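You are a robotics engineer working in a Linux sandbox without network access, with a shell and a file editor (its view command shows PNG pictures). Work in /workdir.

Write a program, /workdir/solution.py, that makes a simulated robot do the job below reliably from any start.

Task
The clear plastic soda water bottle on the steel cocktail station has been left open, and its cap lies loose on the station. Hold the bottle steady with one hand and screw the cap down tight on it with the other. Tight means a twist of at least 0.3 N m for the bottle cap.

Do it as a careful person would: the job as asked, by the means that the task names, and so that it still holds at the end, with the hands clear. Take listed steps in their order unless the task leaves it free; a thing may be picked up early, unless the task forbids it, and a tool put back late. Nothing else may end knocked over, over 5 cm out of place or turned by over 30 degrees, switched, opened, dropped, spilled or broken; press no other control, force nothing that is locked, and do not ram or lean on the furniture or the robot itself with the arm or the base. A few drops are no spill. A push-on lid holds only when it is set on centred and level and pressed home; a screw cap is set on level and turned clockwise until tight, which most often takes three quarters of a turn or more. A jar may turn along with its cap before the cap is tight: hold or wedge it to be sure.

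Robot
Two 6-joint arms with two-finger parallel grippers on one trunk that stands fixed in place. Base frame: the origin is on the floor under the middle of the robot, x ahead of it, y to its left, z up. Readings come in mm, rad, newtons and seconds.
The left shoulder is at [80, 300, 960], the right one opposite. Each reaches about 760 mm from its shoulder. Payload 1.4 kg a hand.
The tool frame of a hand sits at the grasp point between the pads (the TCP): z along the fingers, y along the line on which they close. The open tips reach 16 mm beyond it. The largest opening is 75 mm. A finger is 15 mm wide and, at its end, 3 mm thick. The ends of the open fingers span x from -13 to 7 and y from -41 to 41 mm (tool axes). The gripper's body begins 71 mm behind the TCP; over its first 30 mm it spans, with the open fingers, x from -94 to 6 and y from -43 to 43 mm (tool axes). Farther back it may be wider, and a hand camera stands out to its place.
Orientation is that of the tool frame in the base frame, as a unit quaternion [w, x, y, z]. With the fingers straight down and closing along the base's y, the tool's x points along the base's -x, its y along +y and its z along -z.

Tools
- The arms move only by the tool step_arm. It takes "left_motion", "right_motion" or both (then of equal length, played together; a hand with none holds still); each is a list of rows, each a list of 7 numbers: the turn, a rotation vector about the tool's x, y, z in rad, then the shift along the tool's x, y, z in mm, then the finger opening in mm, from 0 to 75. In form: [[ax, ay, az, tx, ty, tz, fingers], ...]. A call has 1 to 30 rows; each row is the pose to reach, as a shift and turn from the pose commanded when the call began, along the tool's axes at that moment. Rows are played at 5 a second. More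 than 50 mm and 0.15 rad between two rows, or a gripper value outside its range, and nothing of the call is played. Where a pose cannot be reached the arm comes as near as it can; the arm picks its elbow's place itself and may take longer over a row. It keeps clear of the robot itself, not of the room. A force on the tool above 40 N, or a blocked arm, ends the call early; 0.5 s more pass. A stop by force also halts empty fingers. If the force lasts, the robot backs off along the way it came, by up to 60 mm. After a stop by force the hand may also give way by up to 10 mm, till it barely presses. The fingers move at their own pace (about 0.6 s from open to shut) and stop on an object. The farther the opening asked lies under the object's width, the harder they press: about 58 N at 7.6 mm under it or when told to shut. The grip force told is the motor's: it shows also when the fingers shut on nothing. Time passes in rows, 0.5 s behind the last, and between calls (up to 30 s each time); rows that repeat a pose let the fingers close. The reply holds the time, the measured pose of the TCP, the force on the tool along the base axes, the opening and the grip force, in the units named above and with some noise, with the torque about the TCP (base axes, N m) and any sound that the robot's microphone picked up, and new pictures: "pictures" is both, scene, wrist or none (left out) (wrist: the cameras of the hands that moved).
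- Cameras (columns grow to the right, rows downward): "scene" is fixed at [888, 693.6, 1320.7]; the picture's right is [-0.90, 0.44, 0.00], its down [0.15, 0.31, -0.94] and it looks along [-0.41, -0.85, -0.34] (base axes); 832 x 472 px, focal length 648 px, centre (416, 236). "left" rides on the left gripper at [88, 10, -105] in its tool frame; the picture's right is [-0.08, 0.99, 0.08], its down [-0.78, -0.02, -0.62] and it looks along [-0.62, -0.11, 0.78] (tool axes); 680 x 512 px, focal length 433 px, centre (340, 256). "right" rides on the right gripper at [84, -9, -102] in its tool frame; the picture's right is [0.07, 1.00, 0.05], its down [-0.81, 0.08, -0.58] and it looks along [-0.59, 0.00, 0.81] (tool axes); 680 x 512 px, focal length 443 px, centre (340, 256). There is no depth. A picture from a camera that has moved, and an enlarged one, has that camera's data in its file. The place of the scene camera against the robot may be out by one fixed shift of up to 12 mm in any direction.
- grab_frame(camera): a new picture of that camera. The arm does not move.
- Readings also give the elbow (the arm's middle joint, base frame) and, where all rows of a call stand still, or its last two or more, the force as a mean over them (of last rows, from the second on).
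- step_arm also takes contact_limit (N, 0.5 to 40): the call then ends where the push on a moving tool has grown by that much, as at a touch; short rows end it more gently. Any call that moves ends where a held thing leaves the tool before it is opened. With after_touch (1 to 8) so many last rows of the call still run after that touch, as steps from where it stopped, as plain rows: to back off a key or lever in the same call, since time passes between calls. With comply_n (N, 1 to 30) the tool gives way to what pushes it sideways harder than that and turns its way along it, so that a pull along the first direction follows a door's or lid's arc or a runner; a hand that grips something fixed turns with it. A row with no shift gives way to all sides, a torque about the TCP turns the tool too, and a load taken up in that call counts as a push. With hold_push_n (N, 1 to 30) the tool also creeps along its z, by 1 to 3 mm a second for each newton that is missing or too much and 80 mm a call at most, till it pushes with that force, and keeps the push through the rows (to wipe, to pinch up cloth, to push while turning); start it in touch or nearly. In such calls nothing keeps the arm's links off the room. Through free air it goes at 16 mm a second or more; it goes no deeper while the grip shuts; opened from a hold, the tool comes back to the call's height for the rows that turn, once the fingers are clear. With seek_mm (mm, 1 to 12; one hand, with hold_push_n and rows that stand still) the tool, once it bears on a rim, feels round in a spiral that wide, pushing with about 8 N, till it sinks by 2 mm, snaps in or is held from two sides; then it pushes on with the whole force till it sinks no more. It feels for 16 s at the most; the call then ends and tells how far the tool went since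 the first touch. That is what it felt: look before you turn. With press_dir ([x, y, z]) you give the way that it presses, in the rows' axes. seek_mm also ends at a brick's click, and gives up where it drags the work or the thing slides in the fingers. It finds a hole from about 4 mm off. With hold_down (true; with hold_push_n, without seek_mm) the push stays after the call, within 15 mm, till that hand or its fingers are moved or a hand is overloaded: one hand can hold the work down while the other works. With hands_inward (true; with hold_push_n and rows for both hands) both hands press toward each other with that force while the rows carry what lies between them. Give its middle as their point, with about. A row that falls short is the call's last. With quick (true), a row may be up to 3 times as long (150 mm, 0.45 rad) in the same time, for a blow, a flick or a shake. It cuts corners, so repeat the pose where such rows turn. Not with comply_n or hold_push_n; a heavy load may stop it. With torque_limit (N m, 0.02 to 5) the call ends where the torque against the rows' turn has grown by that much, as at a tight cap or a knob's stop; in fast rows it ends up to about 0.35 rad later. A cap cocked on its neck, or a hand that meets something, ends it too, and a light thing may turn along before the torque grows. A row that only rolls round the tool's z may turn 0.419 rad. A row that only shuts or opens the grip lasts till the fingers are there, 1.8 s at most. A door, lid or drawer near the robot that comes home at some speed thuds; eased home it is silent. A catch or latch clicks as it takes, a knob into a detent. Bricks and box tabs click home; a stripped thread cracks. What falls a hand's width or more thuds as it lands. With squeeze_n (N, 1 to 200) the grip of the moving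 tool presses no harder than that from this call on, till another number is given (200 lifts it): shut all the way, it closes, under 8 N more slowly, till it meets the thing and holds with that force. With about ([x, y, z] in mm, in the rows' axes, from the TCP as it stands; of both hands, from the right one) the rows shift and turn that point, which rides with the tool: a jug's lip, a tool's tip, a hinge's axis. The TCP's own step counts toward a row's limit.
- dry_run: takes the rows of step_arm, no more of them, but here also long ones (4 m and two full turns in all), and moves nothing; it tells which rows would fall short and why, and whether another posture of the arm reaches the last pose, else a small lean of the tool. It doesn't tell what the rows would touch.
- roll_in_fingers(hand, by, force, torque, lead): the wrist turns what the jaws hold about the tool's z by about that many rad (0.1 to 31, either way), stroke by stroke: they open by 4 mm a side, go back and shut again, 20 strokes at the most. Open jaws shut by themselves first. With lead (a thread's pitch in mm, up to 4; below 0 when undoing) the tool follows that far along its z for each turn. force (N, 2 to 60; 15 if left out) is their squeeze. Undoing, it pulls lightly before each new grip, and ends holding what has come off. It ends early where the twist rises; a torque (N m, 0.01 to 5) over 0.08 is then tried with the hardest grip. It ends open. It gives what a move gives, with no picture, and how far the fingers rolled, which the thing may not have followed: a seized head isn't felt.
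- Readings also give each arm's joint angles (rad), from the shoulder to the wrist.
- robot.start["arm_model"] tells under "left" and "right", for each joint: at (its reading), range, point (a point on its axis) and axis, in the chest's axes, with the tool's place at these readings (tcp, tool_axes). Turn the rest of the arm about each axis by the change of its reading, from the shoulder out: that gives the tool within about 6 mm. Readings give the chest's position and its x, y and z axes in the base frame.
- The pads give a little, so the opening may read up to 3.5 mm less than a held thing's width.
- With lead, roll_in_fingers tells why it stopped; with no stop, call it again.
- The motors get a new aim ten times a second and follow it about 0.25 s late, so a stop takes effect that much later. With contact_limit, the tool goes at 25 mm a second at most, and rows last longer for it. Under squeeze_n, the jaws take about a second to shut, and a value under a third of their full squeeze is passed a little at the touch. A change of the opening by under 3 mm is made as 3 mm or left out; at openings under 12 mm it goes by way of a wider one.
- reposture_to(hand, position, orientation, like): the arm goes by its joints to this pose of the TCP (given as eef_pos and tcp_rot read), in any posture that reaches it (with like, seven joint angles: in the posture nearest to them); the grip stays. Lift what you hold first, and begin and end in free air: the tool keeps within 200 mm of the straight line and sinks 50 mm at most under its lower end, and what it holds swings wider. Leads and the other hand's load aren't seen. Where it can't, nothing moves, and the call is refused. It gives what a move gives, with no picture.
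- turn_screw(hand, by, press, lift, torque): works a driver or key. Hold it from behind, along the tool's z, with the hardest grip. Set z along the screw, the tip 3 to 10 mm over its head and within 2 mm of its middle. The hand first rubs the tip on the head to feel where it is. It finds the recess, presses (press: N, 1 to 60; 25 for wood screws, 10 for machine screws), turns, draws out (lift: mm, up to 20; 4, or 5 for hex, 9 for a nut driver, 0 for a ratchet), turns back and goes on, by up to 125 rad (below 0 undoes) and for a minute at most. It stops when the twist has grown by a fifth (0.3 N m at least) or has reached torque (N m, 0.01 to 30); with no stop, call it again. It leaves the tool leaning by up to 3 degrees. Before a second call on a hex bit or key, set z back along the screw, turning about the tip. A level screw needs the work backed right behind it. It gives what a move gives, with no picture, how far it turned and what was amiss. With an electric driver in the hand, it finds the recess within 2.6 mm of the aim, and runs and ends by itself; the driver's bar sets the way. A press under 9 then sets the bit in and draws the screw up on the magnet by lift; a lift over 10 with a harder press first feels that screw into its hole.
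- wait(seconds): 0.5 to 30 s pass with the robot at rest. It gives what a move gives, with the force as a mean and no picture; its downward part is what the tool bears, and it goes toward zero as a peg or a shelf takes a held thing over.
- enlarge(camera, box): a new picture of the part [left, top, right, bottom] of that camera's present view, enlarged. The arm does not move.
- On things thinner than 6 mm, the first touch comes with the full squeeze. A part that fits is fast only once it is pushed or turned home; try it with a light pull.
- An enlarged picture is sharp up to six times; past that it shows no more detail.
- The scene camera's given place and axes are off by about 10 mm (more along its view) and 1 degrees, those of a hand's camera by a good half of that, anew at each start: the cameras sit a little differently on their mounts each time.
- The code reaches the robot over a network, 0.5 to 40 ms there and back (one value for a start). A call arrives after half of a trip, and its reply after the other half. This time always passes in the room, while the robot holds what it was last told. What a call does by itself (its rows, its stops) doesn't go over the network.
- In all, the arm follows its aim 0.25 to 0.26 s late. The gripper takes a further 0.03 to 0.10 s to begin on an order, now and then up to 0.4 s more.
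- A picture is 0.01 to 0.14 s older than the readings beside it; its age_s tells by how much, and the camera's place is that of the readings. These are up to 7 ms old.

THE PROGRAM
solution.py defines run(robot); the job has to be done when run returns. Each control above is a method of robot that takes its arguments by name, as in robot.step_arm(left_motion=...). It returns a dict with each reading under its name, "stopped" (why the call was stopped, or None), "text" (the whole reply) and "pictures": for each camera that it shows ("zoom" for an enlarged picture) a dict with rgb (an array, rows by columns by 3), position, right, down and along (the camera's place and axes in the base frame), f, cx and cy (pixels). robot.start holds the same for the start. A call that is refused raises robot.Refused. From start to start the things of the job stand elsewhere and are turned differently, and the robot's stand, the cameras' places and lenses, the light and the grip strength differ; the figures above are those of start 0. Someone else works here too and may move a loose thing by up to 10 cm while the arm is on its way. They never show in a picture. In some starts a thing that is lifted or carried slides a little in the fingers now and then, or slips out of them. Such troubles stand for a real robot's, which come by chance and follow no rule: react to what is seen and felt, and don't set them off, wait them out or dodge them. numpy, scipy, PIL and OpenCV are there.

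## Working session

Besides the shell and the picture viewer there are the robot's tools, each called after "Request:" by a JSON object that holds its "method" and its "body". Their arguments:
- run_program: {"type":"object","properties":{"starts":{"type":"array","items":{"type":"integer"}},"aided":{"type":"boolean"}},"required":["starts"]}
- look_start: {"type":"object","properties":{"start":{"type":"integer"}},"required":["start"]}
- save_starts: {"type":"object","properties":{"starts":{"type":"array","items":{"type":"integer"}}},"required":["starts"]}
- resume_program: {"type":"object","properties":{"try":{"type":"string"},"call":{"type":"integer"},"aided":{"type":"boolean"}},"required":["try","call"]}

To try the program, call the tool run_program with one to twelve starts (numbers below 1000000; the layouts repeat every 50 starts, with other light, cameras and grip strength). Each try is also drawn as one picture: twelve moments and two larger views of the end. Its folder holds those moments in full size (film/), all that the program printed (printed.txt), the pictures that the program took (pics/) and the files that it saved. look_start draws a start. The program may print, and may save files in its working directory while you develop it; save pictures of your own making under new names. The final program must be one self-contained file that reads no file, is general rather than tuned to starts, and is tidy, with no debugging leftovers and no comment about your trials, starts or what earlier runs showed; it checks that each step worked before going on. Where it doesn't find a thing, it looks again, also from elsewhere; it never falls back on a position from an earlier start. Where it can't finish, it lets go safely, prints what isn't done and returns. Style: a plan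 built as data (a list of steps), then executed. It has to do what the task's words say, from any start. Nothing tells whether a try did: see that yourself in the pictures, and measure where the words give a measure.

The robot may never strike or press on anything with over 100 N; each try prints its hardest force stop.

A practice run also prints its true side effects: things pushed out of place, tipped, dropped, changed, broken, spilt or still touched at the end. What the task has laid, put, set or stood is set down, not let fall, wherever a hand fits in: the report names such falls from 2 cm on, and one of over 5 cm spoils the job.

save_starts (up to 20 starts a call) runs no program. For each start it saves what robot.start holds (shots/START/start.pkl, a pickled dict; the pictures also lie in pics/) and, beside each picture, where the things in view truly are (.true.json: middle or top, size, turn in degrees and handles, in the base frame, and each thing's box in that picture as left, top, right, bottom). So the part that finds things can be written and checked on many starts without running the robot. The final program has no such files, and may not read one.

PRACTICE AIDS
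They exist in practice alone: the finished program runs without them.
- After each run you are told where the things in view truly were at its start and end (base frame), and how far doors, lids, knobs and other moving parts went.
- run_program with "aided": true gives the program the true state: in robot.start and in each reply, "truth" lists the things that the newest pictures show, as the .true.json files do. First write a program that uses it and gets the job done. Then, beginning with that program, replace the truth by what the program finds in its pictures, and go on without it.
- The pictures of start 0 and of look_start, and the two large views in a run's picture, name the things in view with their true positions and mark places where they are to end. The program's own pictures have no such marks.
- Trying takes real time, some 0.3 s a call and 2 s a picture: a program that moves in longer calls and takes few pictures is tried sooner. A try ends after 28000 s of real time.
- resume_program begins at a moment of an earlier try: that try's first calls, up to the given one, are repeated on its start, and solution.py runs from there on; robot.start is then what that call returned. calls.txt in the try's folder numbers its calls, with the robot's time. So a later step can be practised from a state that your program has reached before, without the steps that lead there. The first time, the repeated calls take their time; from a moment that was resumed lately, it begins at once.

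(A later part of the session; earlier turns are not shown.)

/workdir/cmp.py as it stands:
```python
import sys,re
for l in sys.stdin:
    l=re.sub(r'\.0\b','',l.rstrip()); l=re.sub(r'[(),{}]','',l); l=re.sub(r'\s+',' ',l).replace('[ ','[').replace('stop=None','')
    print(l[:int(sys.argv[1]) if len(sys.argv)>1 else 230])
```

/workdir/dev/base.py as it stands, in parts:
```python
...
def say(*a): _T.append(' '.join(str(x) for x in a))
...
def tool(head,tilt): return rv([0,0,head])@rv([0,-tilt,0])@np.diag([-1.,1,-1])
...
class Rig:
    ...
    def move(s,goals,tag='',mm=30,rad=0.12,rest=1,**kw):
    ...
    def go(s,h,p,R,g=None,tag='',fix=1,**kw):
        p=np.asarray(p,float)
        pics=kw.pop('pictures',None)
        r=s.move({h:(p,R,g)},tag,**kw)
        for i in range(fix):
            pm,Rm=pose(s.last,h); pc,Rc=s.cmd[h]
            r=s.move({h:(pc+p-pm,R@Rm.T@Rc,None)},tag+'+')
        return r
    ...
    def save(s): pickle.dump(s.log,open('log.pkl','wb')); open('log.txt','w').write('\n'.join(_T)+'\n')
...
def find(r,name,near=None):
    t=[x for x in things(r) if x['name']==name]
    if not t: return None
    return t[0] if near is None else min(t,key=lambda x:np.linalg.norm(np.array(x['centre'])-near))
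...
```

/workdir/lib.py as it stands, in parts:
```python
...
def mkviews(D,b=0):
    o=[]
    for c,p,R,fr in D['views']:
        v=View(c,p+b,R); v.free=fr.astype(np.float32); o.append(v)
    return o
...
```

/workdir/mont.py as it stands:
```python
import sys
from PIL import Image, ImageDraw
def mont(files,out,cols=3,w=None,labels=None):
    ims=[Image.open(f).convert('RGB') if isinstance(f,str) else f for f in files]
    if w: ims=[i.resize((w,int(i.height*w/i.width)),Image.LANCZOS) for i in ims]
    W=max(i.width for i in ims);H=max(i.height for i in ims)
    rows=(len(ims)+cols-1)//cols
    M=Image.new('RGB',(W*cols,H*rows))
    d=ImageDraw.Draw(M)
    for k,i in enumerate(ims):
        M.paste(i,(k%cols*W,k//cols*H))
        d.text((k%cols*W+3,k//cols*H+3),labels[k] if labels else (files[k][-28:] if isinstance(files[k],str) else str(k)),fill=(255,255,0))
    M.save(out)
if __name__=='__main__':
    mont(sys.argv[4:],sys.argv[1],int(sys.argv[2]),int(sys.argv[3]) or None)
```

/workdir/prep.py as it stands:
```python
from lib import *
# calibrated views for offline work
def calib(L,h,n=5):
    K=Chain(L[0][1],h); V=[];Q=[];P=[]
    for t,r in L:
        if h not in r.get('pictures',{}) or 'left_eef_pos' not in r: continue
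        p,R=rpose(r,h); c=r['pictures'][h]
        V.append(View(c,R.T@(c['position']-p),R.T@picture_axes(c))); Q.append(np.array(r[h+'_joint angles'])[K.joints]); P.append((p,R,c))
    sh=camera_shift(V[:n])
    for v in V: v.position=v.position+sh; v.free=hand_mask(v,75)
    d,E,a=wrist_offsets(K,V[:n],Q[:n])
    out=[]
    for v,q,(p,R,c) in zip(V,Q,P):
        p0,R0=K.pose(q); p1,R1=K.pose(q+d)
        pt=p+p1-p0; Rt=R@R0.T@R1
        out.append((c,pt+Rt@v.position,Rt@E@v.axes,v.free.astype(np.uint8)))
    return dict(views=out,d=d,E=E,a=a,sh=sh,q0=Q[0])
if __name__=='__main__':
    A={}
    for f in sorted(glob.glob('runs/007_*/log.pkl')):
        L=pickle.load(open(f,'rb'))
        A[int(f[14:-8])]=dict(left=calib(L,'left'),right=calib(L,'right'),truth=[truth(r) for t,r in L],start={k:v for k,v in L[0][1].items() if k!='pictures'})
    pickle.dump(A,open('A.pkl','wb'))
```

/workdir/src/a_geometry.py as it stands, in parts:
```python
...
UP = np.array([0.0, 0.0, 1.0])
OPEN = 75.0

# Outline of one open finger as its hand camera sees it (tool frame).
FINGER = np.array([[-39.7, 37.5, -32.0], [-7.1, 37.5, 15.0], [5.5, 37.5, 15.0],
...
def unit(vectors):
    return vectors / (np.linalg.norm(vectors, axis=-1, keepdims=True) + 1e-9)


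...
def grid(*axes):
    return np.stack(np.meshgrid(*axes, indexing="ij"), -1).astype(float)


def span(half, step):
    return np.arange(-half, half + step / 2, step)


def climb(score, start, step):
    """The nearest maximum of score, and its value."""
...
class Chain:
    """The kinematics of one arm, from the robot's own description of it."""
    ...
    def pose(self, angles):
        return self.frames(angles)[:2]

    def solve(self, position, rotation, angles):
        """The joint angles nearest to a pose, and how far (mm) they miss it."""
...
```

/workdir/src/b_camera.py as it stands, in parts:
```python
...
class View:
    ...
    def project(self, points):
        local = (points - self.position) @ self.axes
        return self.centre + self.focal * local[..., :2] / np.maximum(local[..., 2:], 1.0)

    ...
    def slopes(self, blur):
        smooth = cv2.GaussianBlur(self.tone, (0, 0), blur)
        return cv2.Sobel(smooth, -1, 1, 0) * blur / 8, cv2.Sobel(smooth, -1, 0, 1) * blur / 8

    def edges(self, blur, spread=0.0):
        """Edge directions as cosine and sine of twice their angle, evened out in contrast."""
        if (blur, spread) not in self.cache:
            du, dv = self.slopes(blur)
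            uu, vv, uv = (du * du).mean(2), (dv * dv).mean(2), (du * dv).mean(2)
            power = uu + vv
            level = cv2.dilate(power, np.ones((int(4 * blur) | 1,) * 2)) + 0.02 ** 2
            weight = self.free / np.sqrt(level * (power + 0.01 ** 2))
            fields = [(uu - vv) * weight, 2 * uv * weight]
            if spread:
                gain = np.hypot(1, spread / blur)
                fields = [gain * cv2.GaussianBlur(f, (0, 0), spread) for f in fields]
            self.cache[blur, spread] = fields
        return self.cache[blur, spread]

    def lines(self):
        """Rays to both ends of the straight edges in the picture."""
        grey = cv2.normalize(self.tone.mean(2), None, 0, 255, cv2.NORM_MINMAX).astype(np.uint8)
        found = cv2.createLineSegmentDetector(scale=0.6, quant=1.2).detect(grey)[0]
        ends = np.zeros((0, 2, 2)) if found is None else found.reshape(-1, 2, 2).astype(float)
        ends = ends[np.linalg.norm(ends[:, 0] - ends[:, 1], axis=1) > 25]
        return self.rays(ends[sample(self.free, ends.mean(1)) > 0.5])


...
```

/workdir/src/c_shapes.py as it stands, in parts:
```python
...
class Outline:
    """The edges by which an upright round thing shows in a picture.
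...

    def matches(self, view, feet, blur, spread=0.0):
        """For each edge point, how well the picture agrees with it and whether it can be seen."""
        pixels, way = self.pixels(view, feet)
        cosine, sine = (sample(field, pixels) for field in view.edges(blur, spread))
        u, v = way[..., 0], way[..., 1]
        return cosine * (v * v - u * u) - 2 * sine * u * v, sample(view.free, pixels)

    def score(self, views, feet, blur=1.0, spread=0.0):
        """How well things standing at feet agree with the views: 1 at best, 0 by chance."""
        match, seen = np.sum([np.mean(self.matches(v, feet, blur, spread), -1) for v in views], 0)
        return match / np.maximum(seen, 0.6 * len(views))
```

View /workdir/pics/m.png

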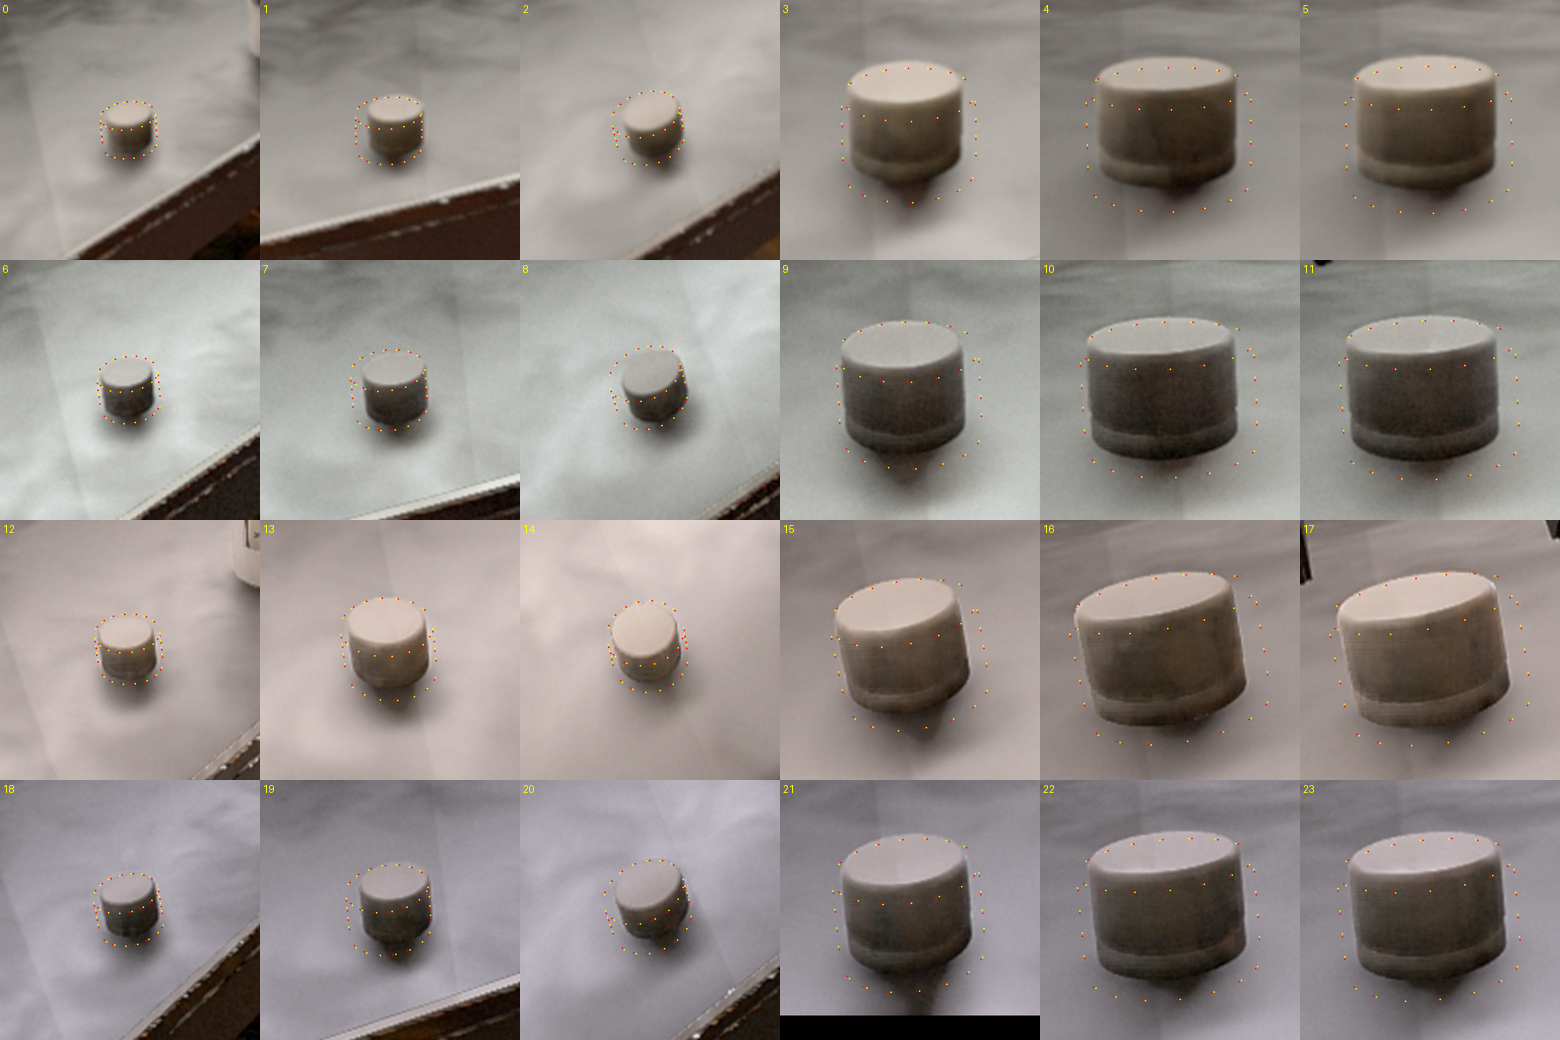

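View /workdir/pics/e.png

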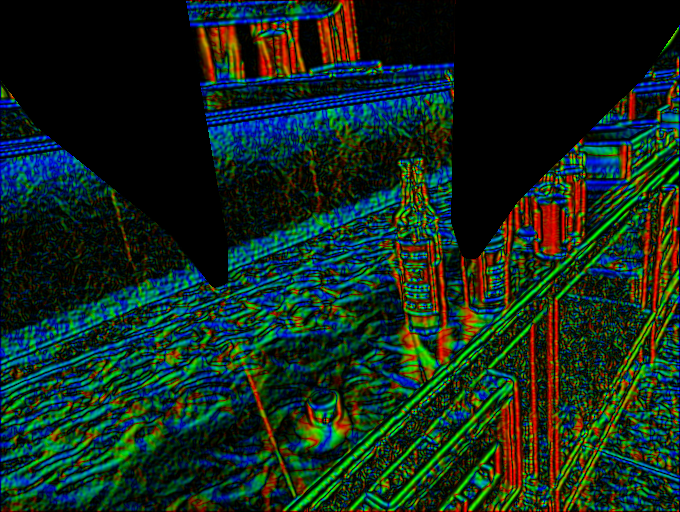

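```bash
cd /workdir && python3 - <<'E'
import re
s=open('src/b_camera.py').read()
a=s.index("    def edges("); b=s.index("    def lines(")
s=s[:a]+'''    def edges(self, blur, spread):
        """Crisp edges as cosine and sine of twice their angle, evened out in contrast."""
        if (blur, spread) not in self.cache:
            du, dv = self.slopes(blur)
            uu, vv, uv = (du * du).mean(2), (dv * dv).mean(2), (du * dv).mean(2)
            strength = np.sqrt(uu + vv)
            disc = cv2.getStructuringElement(cv2.MORPH_ELLIPSE, (int(6 * blur) | 1,) * 2)
            crest = cv2.morphologyEx(strength, cv2.MORPH_TOPHAT, disc) ** 2
            weight = self.free * crest / (cv2.dilate(crest, disc) + FAINT ** 2) / (uu + vv + 1e-9)
            gain = np.hypot(1, 1.3 * spread / blur)
            self.cache[blur, spread] = [gain * cv2.GaussianBlur(field * weight, (0, 0), spread)
                                        for field in (uu - vv, 2 * uv)]
        return self.cache[blur, spread]

'''+s[b:]
open('src/b_camera.py','w').write(s)
s=open('src/a_geometry.py').read()
s=s.replace("OPEN = 75.0\n","OPEN = 75.0\nFAINT = 0.012\n")
open('src/a_geometry.py','w').write(s)
s=open('src/c_shapes.py').read()
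s=s.replace("blur, spread=0.0","blur, spread").replace("blur=1.0, spread=0.0","blur=1.0, spread=0.7")
open('src/c_shapes.py','w').write(s)
E
cat > t3.py <<'E'
from lib import *
A=pickle.load(open('A.pkl','rb'))
def cap(r,h,rt): return Outline([(r,2,r,h-2,5)],[(r,0,1,9),(rt,h,1,9),(rt,h,-1,9)])
for n,D in A.items():
    for h in('left',):
        K=Chain(D['start'],h); q=D[h]['q0']; b=K.pose(q)[0]-K.pose(q+D[h]['d'])[0]
        V=mkviews(D[h],b)[1:7]
        T={}
        for t in D['truth'][:5]: T.update(t)
        x=np.r_[T['cap'],17,21,16.5]
        x[:3],_=climb(lambda y:cap(*x[3:]).score(V,y,1,5),x[:3],3)
        x[:3],_=climb(lambda y:cap(*x[3:]).score(V,y,1,2.5),x[:3],2)
        # per view size with distance held
        o=[]
        for v in V[3:]:
            ray=unit(x[:3]-v.position); e1=unit(np.cross(ray,UP)); e2=np.cross(ray,e1)
            y=np.r_[0,0,x[3:]]
            for sp in(2.5,.7): y,s=climb(lambda y:cap(*y[2:]).score([v],x[:3]+y[0]*e1+y[1]*e2,1,sp),y,.7)
            o.append(f'{y} {s:.2f}')
        print(n,x[:3]-T['cap'],*o)
v=V[1]; f=v.edges(1.0,.7); Image.fromarray(np.clip(np.stack([f[0],np.abs(f[1]),-f[0]],-1)*255,0,255).astype(np.uint8)).rotate(180).save('pics/e.png')
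E
python3 t3.py
```

```text
0 [-2.6 -0.4  4.7] [ 2.1  1.3 15.1 22.  15.4] 0.43 [-2.1 -0.4 15.5 21.2 15.6] 0.71 [-1.7  0.  15.4 21.1 15.8] 0.72
11 [-1.2  0.5  3.2] [ 3.9  1.5 15.7 21.7 15.3] 0.54 [-1.4  0.3 15.9 21.5 15.4] 0.72 [-1.3  0.1 15.9 21.2 15.6] 0.74
17 [ 2.2 -0.5  2.1] [ 0.8  2.5 15.5 23.9 15.8] 0.46 [-0.7 -1.8 16.1 19.2 15.5] 0.67 [-0.5  0.4 16.  21.5 15.6] 0.66
2 [-1.1 -2.2  3.6] [ 1.6  6.3 15.5 27.8 15.3] 0.51 [ 0.4 -2.2 15.7 19.5 15.7] 0.66 [ 0.8  0.4 15.6 21.5 15.5] 0.70
21 [-4.2  1.6  4.6] [ 1.9  3.7 14.6 13.9 -0. ] 0.54 [-2.4 -0.5 15.3 21.2 15.5] 0.72 [-1.8 -0.1 15.2 20.8 15.5] 0.73
23 [ 3.5 -9.5  2. ] [ 3.6  1.3 16.3 21.5 15.1] 0.46 [-0.5  1.  16.7 22.1 15.9] 0.67 [-0.1  0.9 16.8 22.4 16.4] 0.69
30 [-1.4 -4.1  4.5] [ 4.1  1.4 15.8 21.7 15.4] 0.52 [-1.5  0.3 15.9 21.8 15.5] 0.66 [-1.3  0.5 15.9 21.7 15.6] 0.71
34 [ 1.9 -0.4  2.3] [ 4.9  0.6 14.9  7.3  0. ] 0.58 [-1.5 -1.5 15.8 19.9 15.9] 0.68 [-1.6  0.7 15.7 21.5 16. ] 0.74
37 [2.  0.1 0.8] [-1.   1.6 15.9 22.1 16. ] 0.57 [-0.1  0.3 16.3 21.8 14.9] 0.57 [ 0.7  0.4 16.3 21.7 14.9] 0.65
56 [ 0.4 -1.1  4.1] [ 2.2  0.5 16.2 21.3 15.4] 0.59 [-1.5 -2.2 16.3 18.8 15.1] 0.55 [-0.5  0.2 16.1 21.4 15.3] 0.67
66 [ 2.6 -1.7  2.6] [ 1.8  0.8 15.9 21.9 15.4] 0.50 [-1.1 -1.2 16.4 19.6 15.7] 0.64 [-0.8  0.8 16.3 22.  16. ] 0.69
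89 [ 1.  -2.3  4.5] [ 2.   5.1 15.4 20.4  8.5] 0.38 [-0.6 -1.9 16.1 19.4 15.7] 0.66 [-0.1  0.3 16.  21.6 15.8] 0.64
```

View /workdir/pics/e.png

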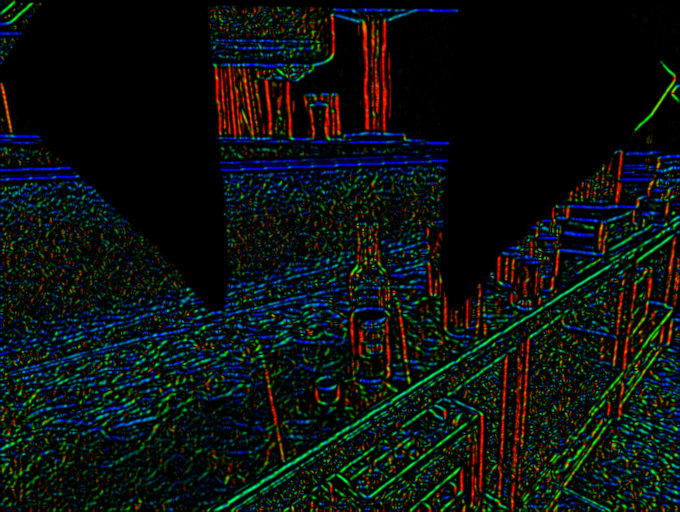

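```bash
cd /workdir && cat >> lib.py <<'E'
def load(D,h):
    K=Chain(D['start'],h); q=D[h]['q0']; b=K.pose(q)[0]-K.pose(q+D[h]['d'])[0]
    T={}
    for t in D['truth'][:5]: T.update(t)
    return mkviews(D[h],b),T
def rect(v,foot,w=45,h0=-25,h1=255,s=3):
    u=unit((foot-v.position)*[1,1,0]); e=np.cross(u,UP)
    G=grid(np.arange(h1,h0,-1/s),np.arange(-w,w,1/s))
    px=v.project(foot+G[...,:1]*UP+G[...,1:]*e).astype(np.float32)
    im=cv2.remap((255*(v.rgb/255.)**.7).astype(np.uint8),px[...,0],px[...,1],cv2.INTER_CUBIC)
    for h in range(0,h1,10):
        y=int((h1-h)*s); cv2.line(im,(0,y),(12 if h%50 else 25,y),(255,255,0),1)
    for x in range(-40,41,10):
        for h in range(0,h1,10): cv2.circle(im,(int((x+w)*s),int((h1-h)*s)),1,(255,0,0),-1)
    return Image.fromarray(im)
E
cat > t4.py <<'E'
from lib import *
A=pickle.load(open('A.pkl','rb'))
ims=[]
for n in (0,11,21,66):
    V,T=load(A[n],'right'); ims.append(rect(V[5],T['bottle']))
for n in (0,30):
    V,T=load(A[n],'right'); ims.append(rect(V[5],T['still']))
mont(ims,'pics/m.png',6,270)
E
python3 t4.py
```

```text
(no output)
```

View /workdir/pics/m.png

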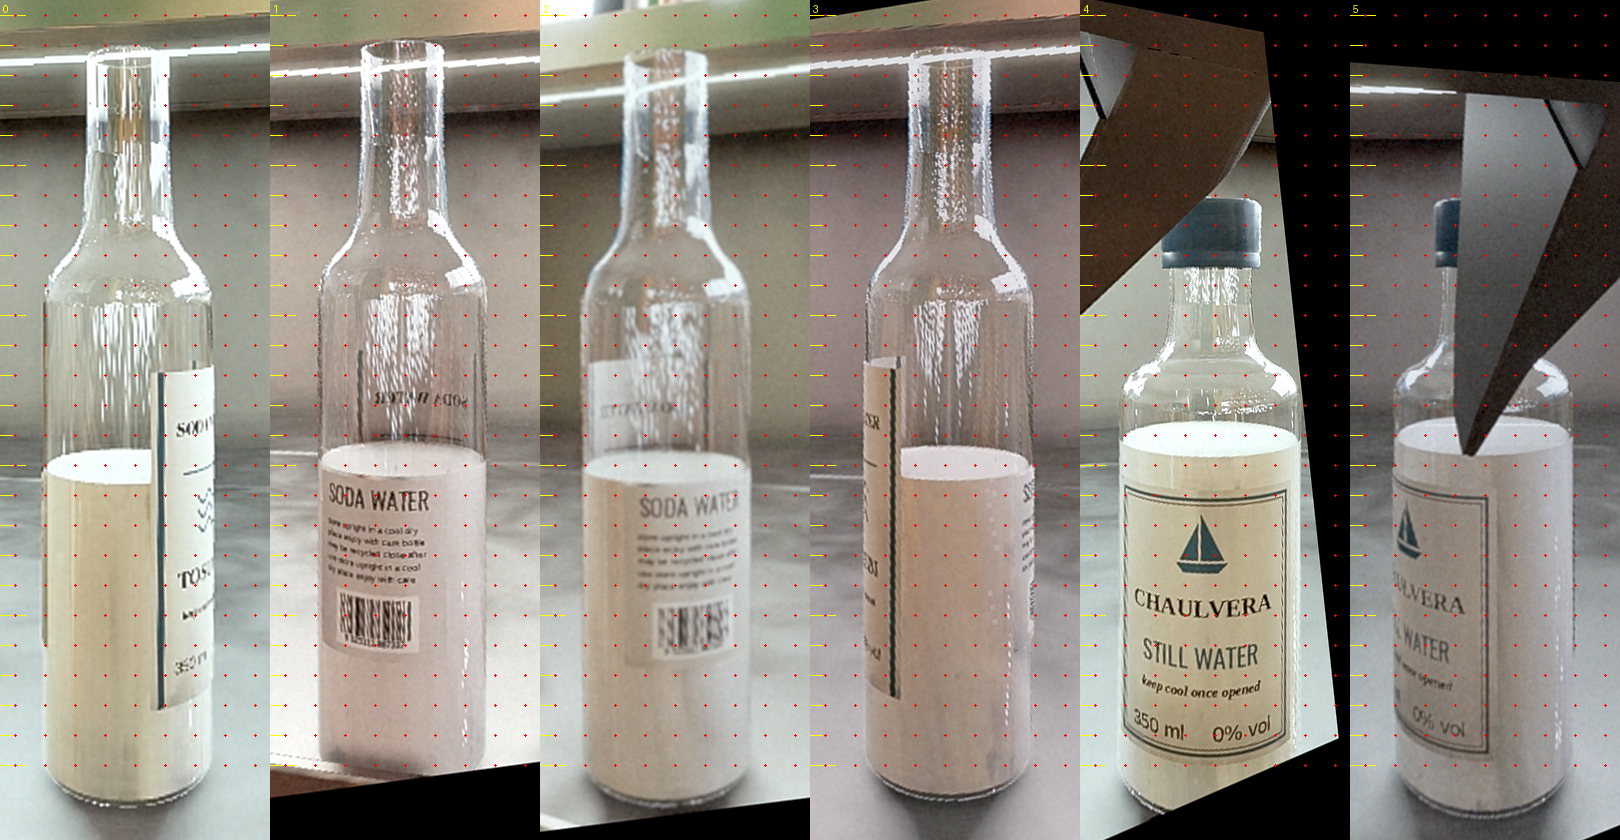

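```bash
cd /workdir && cat >> src/c_shapes.py <<'E'

    def refine(self, views, foot):
        for spread, step in ((3.0, 3.0), (1.5, 1.5)):
            foot, score = climb(lambda x: self.score(views, x, 1.0, spread), foot, step)
        return foot, score

    def search(self, views, middle, reach):
        """The best place for the foot within reach (x, y, z) of middle, and its score."""
        feet = middle + grid(span(reach[0], 5), span(reach[1], 5), span(reach[2], 6))
        scores = np.array([self.score(views, layer, 1.0, 3.0) for layer in feet])
        peaks = scores == maximum_filter(scores, 5)
        best = feet[peaks][np.argsort(-scores[peaks])[:5]]
        return max((self.refine(views, foot) for foot in best), key=lambda found: found[1])


CAP = Outline([(16.3, 2, 16.3, 20, 6)], [(16, 0, 1, 7), (15.8, 21.8, 1, 7), (15.8, 21.8, -1, 7)])
BOTTLE = Outline([(27.7, 5, 27.7, 155, 10), (26.5, 160, 17, 175, 4), (14.3, 186, 13.2, 232, 6)],
                 [(27, 1, 1, 6), (27, 99, 1, 3), (27, 99, -1, 3), (13, 235, 1, 3)])
STILL = Outline([(30, 5, 30, 120, 10), (28, 128, 18, 137, 3), (13.5, 148, 13.5, 162, 2),
                 (16.4, 164, 16.4, 183, 4)],
                [(29, 1, 1, 5), (29.5, 106, 1, 3), (16, 163, 1, 3), (16, 184, -1, 3)])
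E
cat > t5.py <<'E'
from lib import *
A=pickle.load(open('A.pkl','rb'))
for n,D in A.items():
    for h in('left','right'):
        V,T=load(D,h); V=V[1:5]; o=[]; t0=time.time()
        for k,S in(('cap',CAP),('bottle',BOTTLE),('still',STILL)):
            feet=np.array([580,-50,780])+grid(span(200,5),span(400,5),span(30,6))
            sc=np.array([S.score(V,l,1.0,3.0) for l in feet]); pk=sc==maximum_filter(sc,5)
            c=[S.refine(V,f) for f in feet[pk][np.argsort(-sc[pk])[:8]]]
            good=[x for x in c if np.linalg.norm(x[0]-T[k])<20]; bad=[x for x in c if np.linalg.norm(x[0]-T[k])>=20]
            g=max(good,key=lambda x:x[1]) if good else (T[k]*np.nan,0); b=max(bad,key=lambda x:x[1])
            o.append(f'{k} {np.round(g[0]-T[k])} {g[1]:.2f}/{b[1]:.2f}'+(f' !{np.round(b[0]-T[k])}' if b[1]>.8*g[1] else ''))
        print(n,h[0],*o,'t%.0f'%(time.time()-t0))
E
python3 t5.py | python3 cmp.py 200
```

```text
0 l cap [2. -4. -0.] 0.46/0.30 bottle [1. -4. 1.] 0.46/0.24 still [-1. -5. 3.] 0.51/0.27 t14
0 r cap [-2. 4. -1.] 0.47/0.27 bottle [0. 4. -0.] 0.43/0.20 still [-0. 3. 1.] 0.39/0.22 t15
11 l cap [1. -4. -1.] 0.45/0.21 bottle [-1. -3. 1.] 0.40/0.15 still [1. -6. 2.] 0.25/0.23 ![-33. 73. 33.] t15
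11 r cap [2. 8. -5.] 0.37/0.28 bottle [1. 3. 2.] 0.43/0.22 still [2. 4. 3.] 0.41/0.22 t15
17 l cap [2. -1. 0.] 0.50/0.27 bottle [3. -2. 1.] 0.43/0.26 still [4. -7. -1.] 0.30/0.23 t16
17 r cap [-6. 5. -1.] 0.49/0.22 bottle [-4. 4. 1.] 0.49/0.30 still [2. 3. 4.] 0.26/0.25 ![64. 197. 21.] t15
2 l cap [-0. -3. 0.] 0.52/0.29 bottle [-1. -4. 0.] 0.45/0.17 still [nan nan nan] 0.00/0.22 ![18. 199. -9.] t15
2 r cap [0. 6. -2.] 0.39/0.26 bottle [-0. 5. 1.] 0.43/0.21 still [9. 4. 0.] 0.33/0.30 ![15. 213. 33.] t15
21 l cap [-1. -3. -1.] 0.45/0.30 bottle [-2. -2. 0.] 0.45/0.18 still [-1. -8. -10.] 0.21/0.25 ![71. 175. -54.] t16
21 r cap [-3. 8. -1.] 0.33/0.24 bottle [-3. 5. 1.] 0.48/0.20 still [4. 6. 2.] 0.31/0.22 t16
23 l cap [-6. -9. 0.] 0.33/0.22 bottle [-16. -1. 5.] 0.35/0.22 still [-9. -15. 2.] 0.39/0.26 t15
23 r cap [4. 4. -3.] 0.43/0.24 bottle [0. 3. -0.] 0.41/0.18 still [4. 3. -1.] 0.39/0.25 t15
30 l cap [6. -11. -7.] 0.46/0.25 bottle [-6. -8. 2.] 0.33/0.25 still [-6. -9. 4.] 0.35/0.22 t16
30 r cap [-1. 3. 1.] 0.46/0.23 bottle [3. 5. 0.] 0.40/0.29 still [3. 4. 2.] 0.39/0.28 t16
34 l cap [3. -6. -1.] 0.39/0.33 ![-63. -61. 39.] bottle [0. -4. 1.] 0.50/0.14 still [-1. -7. 2.] 0.17/0.26 ![9. 245. 30.] t16
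34 r cap [nan nan nan] 0.00/0.27 ![-69. -311. 26.] bottle [3. 2. 0.] 0.38/0.24 still [3. 2. 2.] 0.37/0.21 t16
37 l cap [5. -1. -4.] 0.51/0.23 bottle [8. -3. -3.] 0.37/0.26 still [nan nan nan] 0.00/0.26 ![-355. -230. -80.] t16
37 r cap [3. 7. -6.] 0.40/0.23 bottle [-4. 1. -0.] 0.32/0.26 ![162. -104. -38.] still [1. 5. 1.] 0.38/0.18 t16
56 l cap [7. -8. -7.] 0.51/0.33 bottle [5. -7. -3.] 0.43/0.18 still [nan nan nan] 0.00/0.29 ![56. 249. 25.] t16
56 r cap [-2. 7. -2.] 0.39/0.28 bottle [-3. 5. 1.] 0.38/0.18 still [7. 3. 2.] 0.36/0.22 t15
66 l cap [3. -4. 1.] 0.44/0.31 bottle [-0. -5. 3.] 0.40/0.22 still [-2. -8. 2.] 0.44/0.24 t16
66 r cap [1. 1. 1.] 0.48/0.30 bottle [5. 3. -0.] 0.38/0.22 still [3. 2. 1.] 0.32/0.20 t16
89 l cap [6. -6. -2.] 0.43/0.23 bottle [4. -6. 1.] 0.43/0.27 still [-0. -7. 3.] 0.42/0.23 t15
89 r cap [4. 7. -3.] 0.43/0.30 bottle [2. 4. 0.] 0.40/0.23 still [4. 3. -0.] 0.38/0.22 t16
```

```bash
cd /workdir
cat > dev/e6.py <<'E'
def run(robot):
    g=Rig(robot)
    def get():
        pm=pose(g.last,'left')[0]
        return find(g.last,'soda water bottle'),find(g.last,'bottle cap',pm)
    def st(tag):
        B,C=get(); r=g.last
        say('##',tag,'B',B['centre'],B['tilt'],'C',C['centre'],C['tilt'],'lag',pose(r,'left')[0]-g.cmd['left'][0],'F',r['left_contact_force'],r['right_contact_force'],r['stopped'],[ (k,v) for k,v in r.items() if 'sound' in k or 'hear' in k])
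    try:
        st('start'); p0,R0=g.cmd['left']
        for d in ([9,0],[0,9],[7,0],[0,7],[-5,0],[0,-5],[4,0],[0,4],[3,0]):
            p=p0+np.r_[d,0]
            g.go('left',p,R0,None,'over',fix=3); st(f'over{d}')
            pc,Rc=g.cmd['left']
            for z in(15,25,36):
                g.move({'left':(pc-[0,0,z],Rc,None)},'down',mm=2.5); st(f'down{z}')
            g.move({'left':(pc+[0,0,4],Rc,None)},'up',mm=4); st('up')
    finally: g.save()
E
cat dev/base.py dev/e6.py > solution.py
```

```text
(no output)
```

Request:
{"method": "resume_program", "body": {"try": "runs/005_start7", "call": 32, "aided": true}}

```text
start 7: the program ran to its end; ended at 142 s after 72 calls; force stops 0; side effects: soda station is still touched; soda station/cap is still touched; picture: runs/009_start7/film.png
truly, at the start (base frame, mm): soda water bottle middle [648.0, -62.0, 903.0], turned -120.0 degrees; still water bottle middle [678.0, -237.0, 877.0], turned -108.0 degrees; bottle cap middle [678.0, -237.0, 962.0], turned -108.0 degrees; bottle cap middle [654.0, 104.0, 796.0], turned 118.0 degrees; lime juice bottle middle [689.0, -467.0, 872.0], turned -100.0 degrees; bottle cap middle [689.0, -467.0, 952.0], turned -100.0 degrees; sugar syrup bottle middle [700.0, -550.0, 906.0], turned -107.0 degrees; bottle cap middle [700.0, -550.0, 1019.0], turned -107.0 degrees
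truly, at the end (base frame, mm): soda water bottle middle [652.0, -71.0, 903.0], turned -125.0 degrees; bottle cap middle [653.0, -64.0, 1046.0], turned 96.0 degrees; still water bottle middle [678.0, -237.0, 877.0], turned -108.0 degrees; bottle cap middle [678.0, -237.0, 962.0], turned -108.0 degrees; lime juice bottle middle [689.0, -467.0, 872.0], turned -100.0 degrees; bottle cap middle [689.0, -467.0, 952.0], turned -100.0 degrees; bar spoon middle [879.0, -421.0, 961.0], turned 135.0 degrees; rinse tin middle [859.0, -447.0, 873.0], turned 45.0 degrees; short double jigger middle [1045.0, -178.0, 1205.0], turned 97.0 degrees
```

```bash
cd /workdir && grep '##' $(ls -d runs/* | tail -1)/log.txt | python3 cmp.py 170
```

```text
## start B [649 -64 903] 1 C [648 -66 1041] 1 lag [0. 0. 0.] F [-1.4 1.6 -0.2] [-1.9 -1.1 1.4] None []
## over[9 0] B [649 -64 903] 1 C [658 -66 1042] 1 lag [0.2 1.6 1.2] F [-4.7 3.2 -0.5] [-2.4 -0.9 2.3] None []
## down15 B [649 -64 903] 1 C [659 -67 1032] 1 lag [1.6 0.7 6.3] F [2.1 -1.7 1.4] [-1.4 -0.6 0.6] None []
## down25 B [649 -64 903] 1 C [662 -69 1032] 1 lag [4.3 -1.3 16.6] F [4 -3.4 2.5] [-2 -0.9 1.6] None []
## down36 B [649 -64 903] 1 C [664 -70 1033] 3 lag [6.1 -2.5 27.1] F [3.2 -3 3] [-1.5 -1.5 1.5] None []
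## up B [649 -64 903] 1 C [658 -66 1043] 1 lag [0.9 0.7 -1.4] F [-9.7 6 -4] [-2.7 -1.5 2] None []
## over[0 9] B [649 -64 903] 1 C [648 -56 1037] 0 lag [2.4 1. -19.5] F [1.1 -0.8 -0.6] [-2.2 -0.4 1.7] None []
## down15 B [649 -64 903] 1 C [649 -57 1032] 1 lag [3.6 -0.1 -10.3] F [6.5 -3.6 1.8] [-1.4 -1.1 1] None []
## down25 B [649 -64 903] 1 C [650 -57 1032] 3 lag [4. -0.8 -0.1] F [8.4 -6.3 2.3] [-3.3 -0.3 1.5] None []
## down36 B [649 -64 903] 1 C [651 -57 1032] 4 lag [4.5 -1.3 10.4] F [5 -3.6 2.6] [-2.4 -0.1 1.6] None []
## up B [649 -64 903] 1 C [648 -56 1050] 1 lag [2. 0. -11.5] F [-2.8 1.8 -2] [-2.3 -0.9 0.8] None []
## over[7 0] B [649 -64 903] 1 C [657 -64 1039] 0 lag [3.3 3.3 -2. ] F [-2.8 2.2 0] [-1.9 -1.2 0.4] None []
## down15 B [649 -65 903] 1 C [659 -65 1032] 1 lag [4.2 2.3 5.5] F [3.8 -2.6 2.2] [-2.9 -0.5 1.2] None []
## down25 B [649 -65 903] 1 C [661 -67 1033] 3 lag [6.6 0.8 16.1] F [4.3 -2.7 3.1] [-2.3 -0.9 1.3] None []
## down36 B [649 -65 903] 1 C [662 -67 1033] 3 lag [7.6 -0.1 26.6] F [5.2 -3.5 3.1] [-1.8 -0.3 1] None []
## up B [649 -65 903] 1 C [656 -64 1042] 2 lag [2.1 3. -3.2] F [-6 3.6 -2.4] [-2.2 -2 2.3] None []
## over[0 7] B [649 -65 903] 1 C [648 -58 1041] 1 lag [3. 0. -21.4] F [3 -1.7 -2.5] [-2.4 -1.5 1.2] None []
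## down15 B [649 -65 903] 1 C [648 -58 1034] 1 lag [2.9 -0.1 -14.1] F [5.7 -3.2 0.4] [-3.2 -0.6 1.2] None []
## down25 B [649 -65 903] 1 C [649 -59 1032] 1 lag [3.3 -0.5 -6.2] F [4 -3.5 1.6] [-1.8 -1 1.6] None []
## down36 B [649 -65 903] 1 C [650 -60 1032] 3 lag [4.8 -1. 4.6] F [4.9 -3.1 2.2] [-2.1 -0.2 2.1] None []
## up B [649 -65 903] 1 C [648 -58 1051] 1 lag [2.2 0. -16. ] F [-3.8 3 -2.5] [-1.6 -1.3 1.1] None []
## over[-5 0] B [649 -65 903] 1 C [645 -64 1039] 1 lag [1.4 3.7 0.2] F [-4.7 2.9 -0.4] [-2.3 -0.5 1.3] None []
## down15 B [649 -65 903] 1 C [645 -64 1032] 0 lag [1.9 3.1 7.8] F [-0.7 -0.2 2.5] [-2 -0.6 1.2] None []
## down25 B [649 -65 903] 1 C [648 -66 1031] 2 lag [3.9 2. 17.1] F [1.2 0.3 2.6] [-1.9 -0.7 1.5] None []
## down36 B [649 -64 903] 1 C [648 -65 1016] 1 lag [3.7 2.2 13.3] F [-1.6 0.7 2.3] [-2.3 -1.8 0.7] None []
## up B [648 -61 904] 2 C [644 -62 1017] 2 lag [0.3 5.4 -24.8] F [-6.7 3.4 -3.8] [-2.2 -0.6 0.7] None []
## over[0 -5] B [653 -67 910] 2 C [649 -69 1023] 2 lag [-5.7 8.3 -79.6] F [-7.9 5.5 -6.2] [-2.7 -1.7 2.1] None []
## down15 B [653 -72 903] 1 C [658 -77 1050] 7 lag [2.8 1.2 -39.3] F [2.7 -1.5 -2.6] [-1.5 -1.2 1.8] None []
## down25 B [653 -72 903] 1 C [659 -77 1064] 10 lag [3.9 0.9 -15.9] F [7.5 -4.2 0.9] [-1.8 -1.3 1.7] None []
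## down36 B [653 -72 903] 1 C [659 -77 1057] 10 lag [3.7 0.8 -12.1] F [4.3 -3.6 0.4] [-1.3 -1.5 2.5] None []
## up B [653 -72 903] 1 C [658 -77 1099] 11 lag [3.8 1.9 -10.5] F [-2.6 2.1 -2.3] [-0.9 -1.5 1.9] None []
## over[4 0] B [653 -71 903] 1 C [654 -64 1041] 2 lag [2.5 3.7 1.4] F [-2 1.8 -0.5] [-1.6 -1 1.3] None []
## down15 B [653 -71 903] 1 C [656 -65 1033] 3 lag [4. 2.3 8.2] F [2.6 -1.3 2.8] [-1.7 -0.9 1] None []
## down25 B [653 -71 903] 1 C [658 -66 1033] 4 lag [6.1 1. 18.1] F [3.5 -2 2.8] [-1.4 -0.8 0.8] None []
## down36 B [653 -72 903] 1 C [659 -67 1034] 6 lag [7.2 -0.3 29.3] F [2.9 -2.7 2.7] [-1.2 -1.3 0.2] None []
## up B [652 -71 903] 0 C [654 -64 1040] 2 lag [2.3 3.2 -3.1] F [-4 2.6 -0.9] [-0.4 -1.1 2.3] None []
## over[0 4] B [652 -71 903] 0 C [648 -61 1041] 2 lag [2.3 -0.1 -13.7] F [5.1 -3.5 1.4] [-1.6 0.1 1.1] None []
## down15 B [652 -71 903] 0 C [648 -62 1032] 2 lag [3.4 -0.4 -7.5] F [6.2 -3.6 1.9] [-1.8 -1.9 1.3] None []
## down25 B [652 -71 903] 0 C [650 -63 1032] 4 lag [4.1 -1. 2.4] F [5.5 -3.9 1.9] [-2.3 -1.3 0.8] None []
## down36 B [652 -71 903] 1 C [650 -64 1032] 5 lag [5.1 -1.7 12.8] F [5.9 -3.9 2.7] [-0.3 -1.2 0.9] None []
## up B [652 -71 903] 1 C [647 -62 1049] 2 lag [2.2 0.1 -10.1] F [-9.6 6.2 -3.7] [-0.5 -1.1 1.5] None []
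## over[3 0] B [652 -71 903] 1 C [653 -64 1041] 2 lag [1.8 2. -1.6] F [-6.7 4.1 -1.5] [-1.9 -0.5 1.9] None []
## down15 B [652 -71 903] 1 C [653 -64 1032] 2 lag [2.3 2.2 4. ] F [0.1 0.4 2.6] [-0.8 -0.8 1.2] None []
## down25 B [652 -71 903] 0 C [656 -66 1033] 3 lag [4.6 0. 14.3] F [3.4 -0.6 2.5] [-1.8 -1.2 1.8] None []
## down36 B [652 -71 903] 1 C [658 -67 1033] 5 lag [6.3 -1.1 25.5] F [3.3 -2.4 2.7] [-2.2 -2.7 1.8] None []
## up B [652 -71 903] 0 C [653 -64 1046] 2 lag [2.3 3. -1.1] F [-3.8 1.1 -0.9] [-1.5 -1.5 0.6] None []
```

```bash
cd /workdir
cat > dev/e7.py <<'E'
def run(robot):
    g=Rig(robot); out=[]
    try:
        K=Chain(robot.start,'left')
        for P,T in(([380,250,900],45),([700,250,1080],80)):
            R=tool(D(-5),D(T))
            g.go('left',[400,280,1000],R,75,fix=0); g.go('left',P,R,75,fix=0)
            qr=lambda:np.array(g.last['left_joint angles'])[K.joints]
            q0=K.solve(*g.cmd['left'],qr())[0]
            for a in [*np.arange(0,31,5),*np.arange(26,-31,-4),*np.arange(-26,31,4),30,30,-30,30,-60,0,60,0,0,0]:
                qc=q0+a*1e-3
                g.move({'left':(*K.pose(qc),None)},'w')
                out.append(np.r_[a,qc,K.solve(*pose(g.last,'left'),qr())[0],qr(),K.pose(qr())[0]-pose(g.last,'left')[0]])
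    finally: np.save('w.npy',out)
E
cat src/a_geometry.py dev/base.py dev/e7.py > solution.py
```

```text
(no output)
```

Request:
{"method": "run_program", "body": {"starts": [0,11], "aided": true}}

```text
start 0: the program ran to its end; ended at 100 s after 98 calls; force stops 0; side effects: none; picture: runs/010_start0/film.png
truly, at the start (base frame, mm): soda water bottle middle [682.0, -74.0, 901.0], turned -1.0 degrees; still water bottle middle [653.0, -226.0, 875.0], turned -111.0 degrees; bottle cap middle [653.0, -226.0, 960.0], turned -111.0 degrees; lime juice bottle middle [672.0, -451.0, 871.0], turned -83.0 degrees; bottle cap middle [672.0, -451.0, 950.0], turned -83.0 degrees; bottle cap middle [659.0, 103.0, 794.0], turned 140.0 degrees; sugar syrup bottle middle [671.0, -572.0, 904.0], turned -46.0 degrees; bottle cap middle [671.0, -572.0, 1017.0], turned -46.0 degrees; whisky bottle middle [746.0, -566.0, 913.0], turned 89.0 degrees
truly, at the end (base frame, mm): soda water bottle middle [682.0, -74.0, 901.0], turned -1.0 degrees; still water bottle middle [653.0, -226.0, 875.0], turned -111.0 degrees; bottle cap middle [653.0, -226.0, 960.0], turned -111.0 degrees; lime juice bottle middle [672.0, -451.0, 871.0], turned -83.0 degrees; bottle cap middle [659.0, 103.0, 794.0], turned 140.0 degrees; bottle cap middle [672.0, -451.0, 950.0], turned -83.0 degrees; sugar syrup bottle middle [671.0, -572.0, 904.0], turned -46.0 degrees; spill mat middle [1074.0, 177.0, 1158.0], turned 94.0 degrees; bottle cap middle [671.0, -572.0, 1017.0], turned -46.0 degrees; whisky bottle middle [746.0, -566.0, 913.0], turned 89.0 degrees

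start 11: the program ran to its end; ended at 100 s after 98 calls; force stops 0; side effects: none; picture: runs/010_start11/film.png
truly, at the start (base frame, mm): soda water bottle middle [579.0, -118.0, 896.0], turned 89.0 degrees; still water bottle middle [609.0, -195.0, 870.0], turned -55.0 degrees; bottle cap middle [609.0, -195.0, 955.0], turned -55.0 degrees; bottle cap middle [623.0, 134.0, 789.0], turned 77.0 degrees; rinse tin middle [735.0, -410.0, 866.0], turned 91.0 degrees
truly, at the end (base frame, mm): soda water bottle middle [579.0, -118.0, 896.0], turned 89.0 degrees; still water bottle middle [609.0, -195.0, 870.0], turned -55.0 degrees; bottle cap middle [609.0, -195.0, 955.0], turned -55.0 degrees; bottle cap middle [623.0, 134.0, 789.0], turned 77.0 degrees; spill mat middle [1028.0, 195.0, 1153.0], turned 93.0 degrees; rinse tin middle [735.0, -410.0, 866.0], turned 91.0 degrees
```

```bash
cd /workdir && python3 -c "import matplotlib" ; cat > t6.py <<'E'
from lib import *
ims=[]
for f in sorted(glob.glob('runs/010_*/w.npy')):
    W=np.load(f); print('fk mismatch',W[:,19:].mean(0),W[:,19:].std(0),'ik-q',(1e3*(W[:,7:13]-W[:,13:19])).mean(0),(1e3*(W[:,7:13]-W[:,13:19])).std(0))
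    for w in np.split(W,2):
        for j in range(6):
            im=np.full((260,260,3),255,np.uint8); cv2.line(im,(0,130),(260,130),(200,200,200)); cv2.line(im,(130,0),(130,260),(200,200,200))
            for k in(-20,-10,10,20): cv2.line(im,(0,130-5*k),(260,130-5*k),(235,235,235))
            pts=np.c_[130+2*w[:,0],130-5e3*(w[:,1+j]-w[:,7+j])].astype(np.int32)
            cv2.polylines(im,[pts[:-10]],False,(0,0,255))
            for p in pts[:-10]: cv2.circle(im,tuple(map(int,p)),2,(0,0,255),-1)
            for p in pts[-10:]: cv2.circle(im,tuple(map(int,p)),3,(255,0,0),-1)
            ims.append(Image.fromarray(im))
mont(ims,'pics/m.png',6,260)
E
python3 t6.py
```

```text
fk mismatch [-0.1 -0.1 -0. ] [0.2 0.3 0.4] ik-q [-0.3  0.3 -0.4 -0.1 -0.  -0. ] [0.9 0.8 1.3 1.5 1.6 1. ]
fk mismatch [-0.  -0.1  0. ] [0.2 0.3 0.4] ik-q [-0.5 -0.   0.3 -0.5 -0.8 -0.3] [0.8 0.9 1.2 1.6 1.3 1.1]Traceback (most recent call last):
  File "<string>", line 1, in <module>
    import matplotlib
ModuleNotFoundError: No module named 'matplotlib'
```

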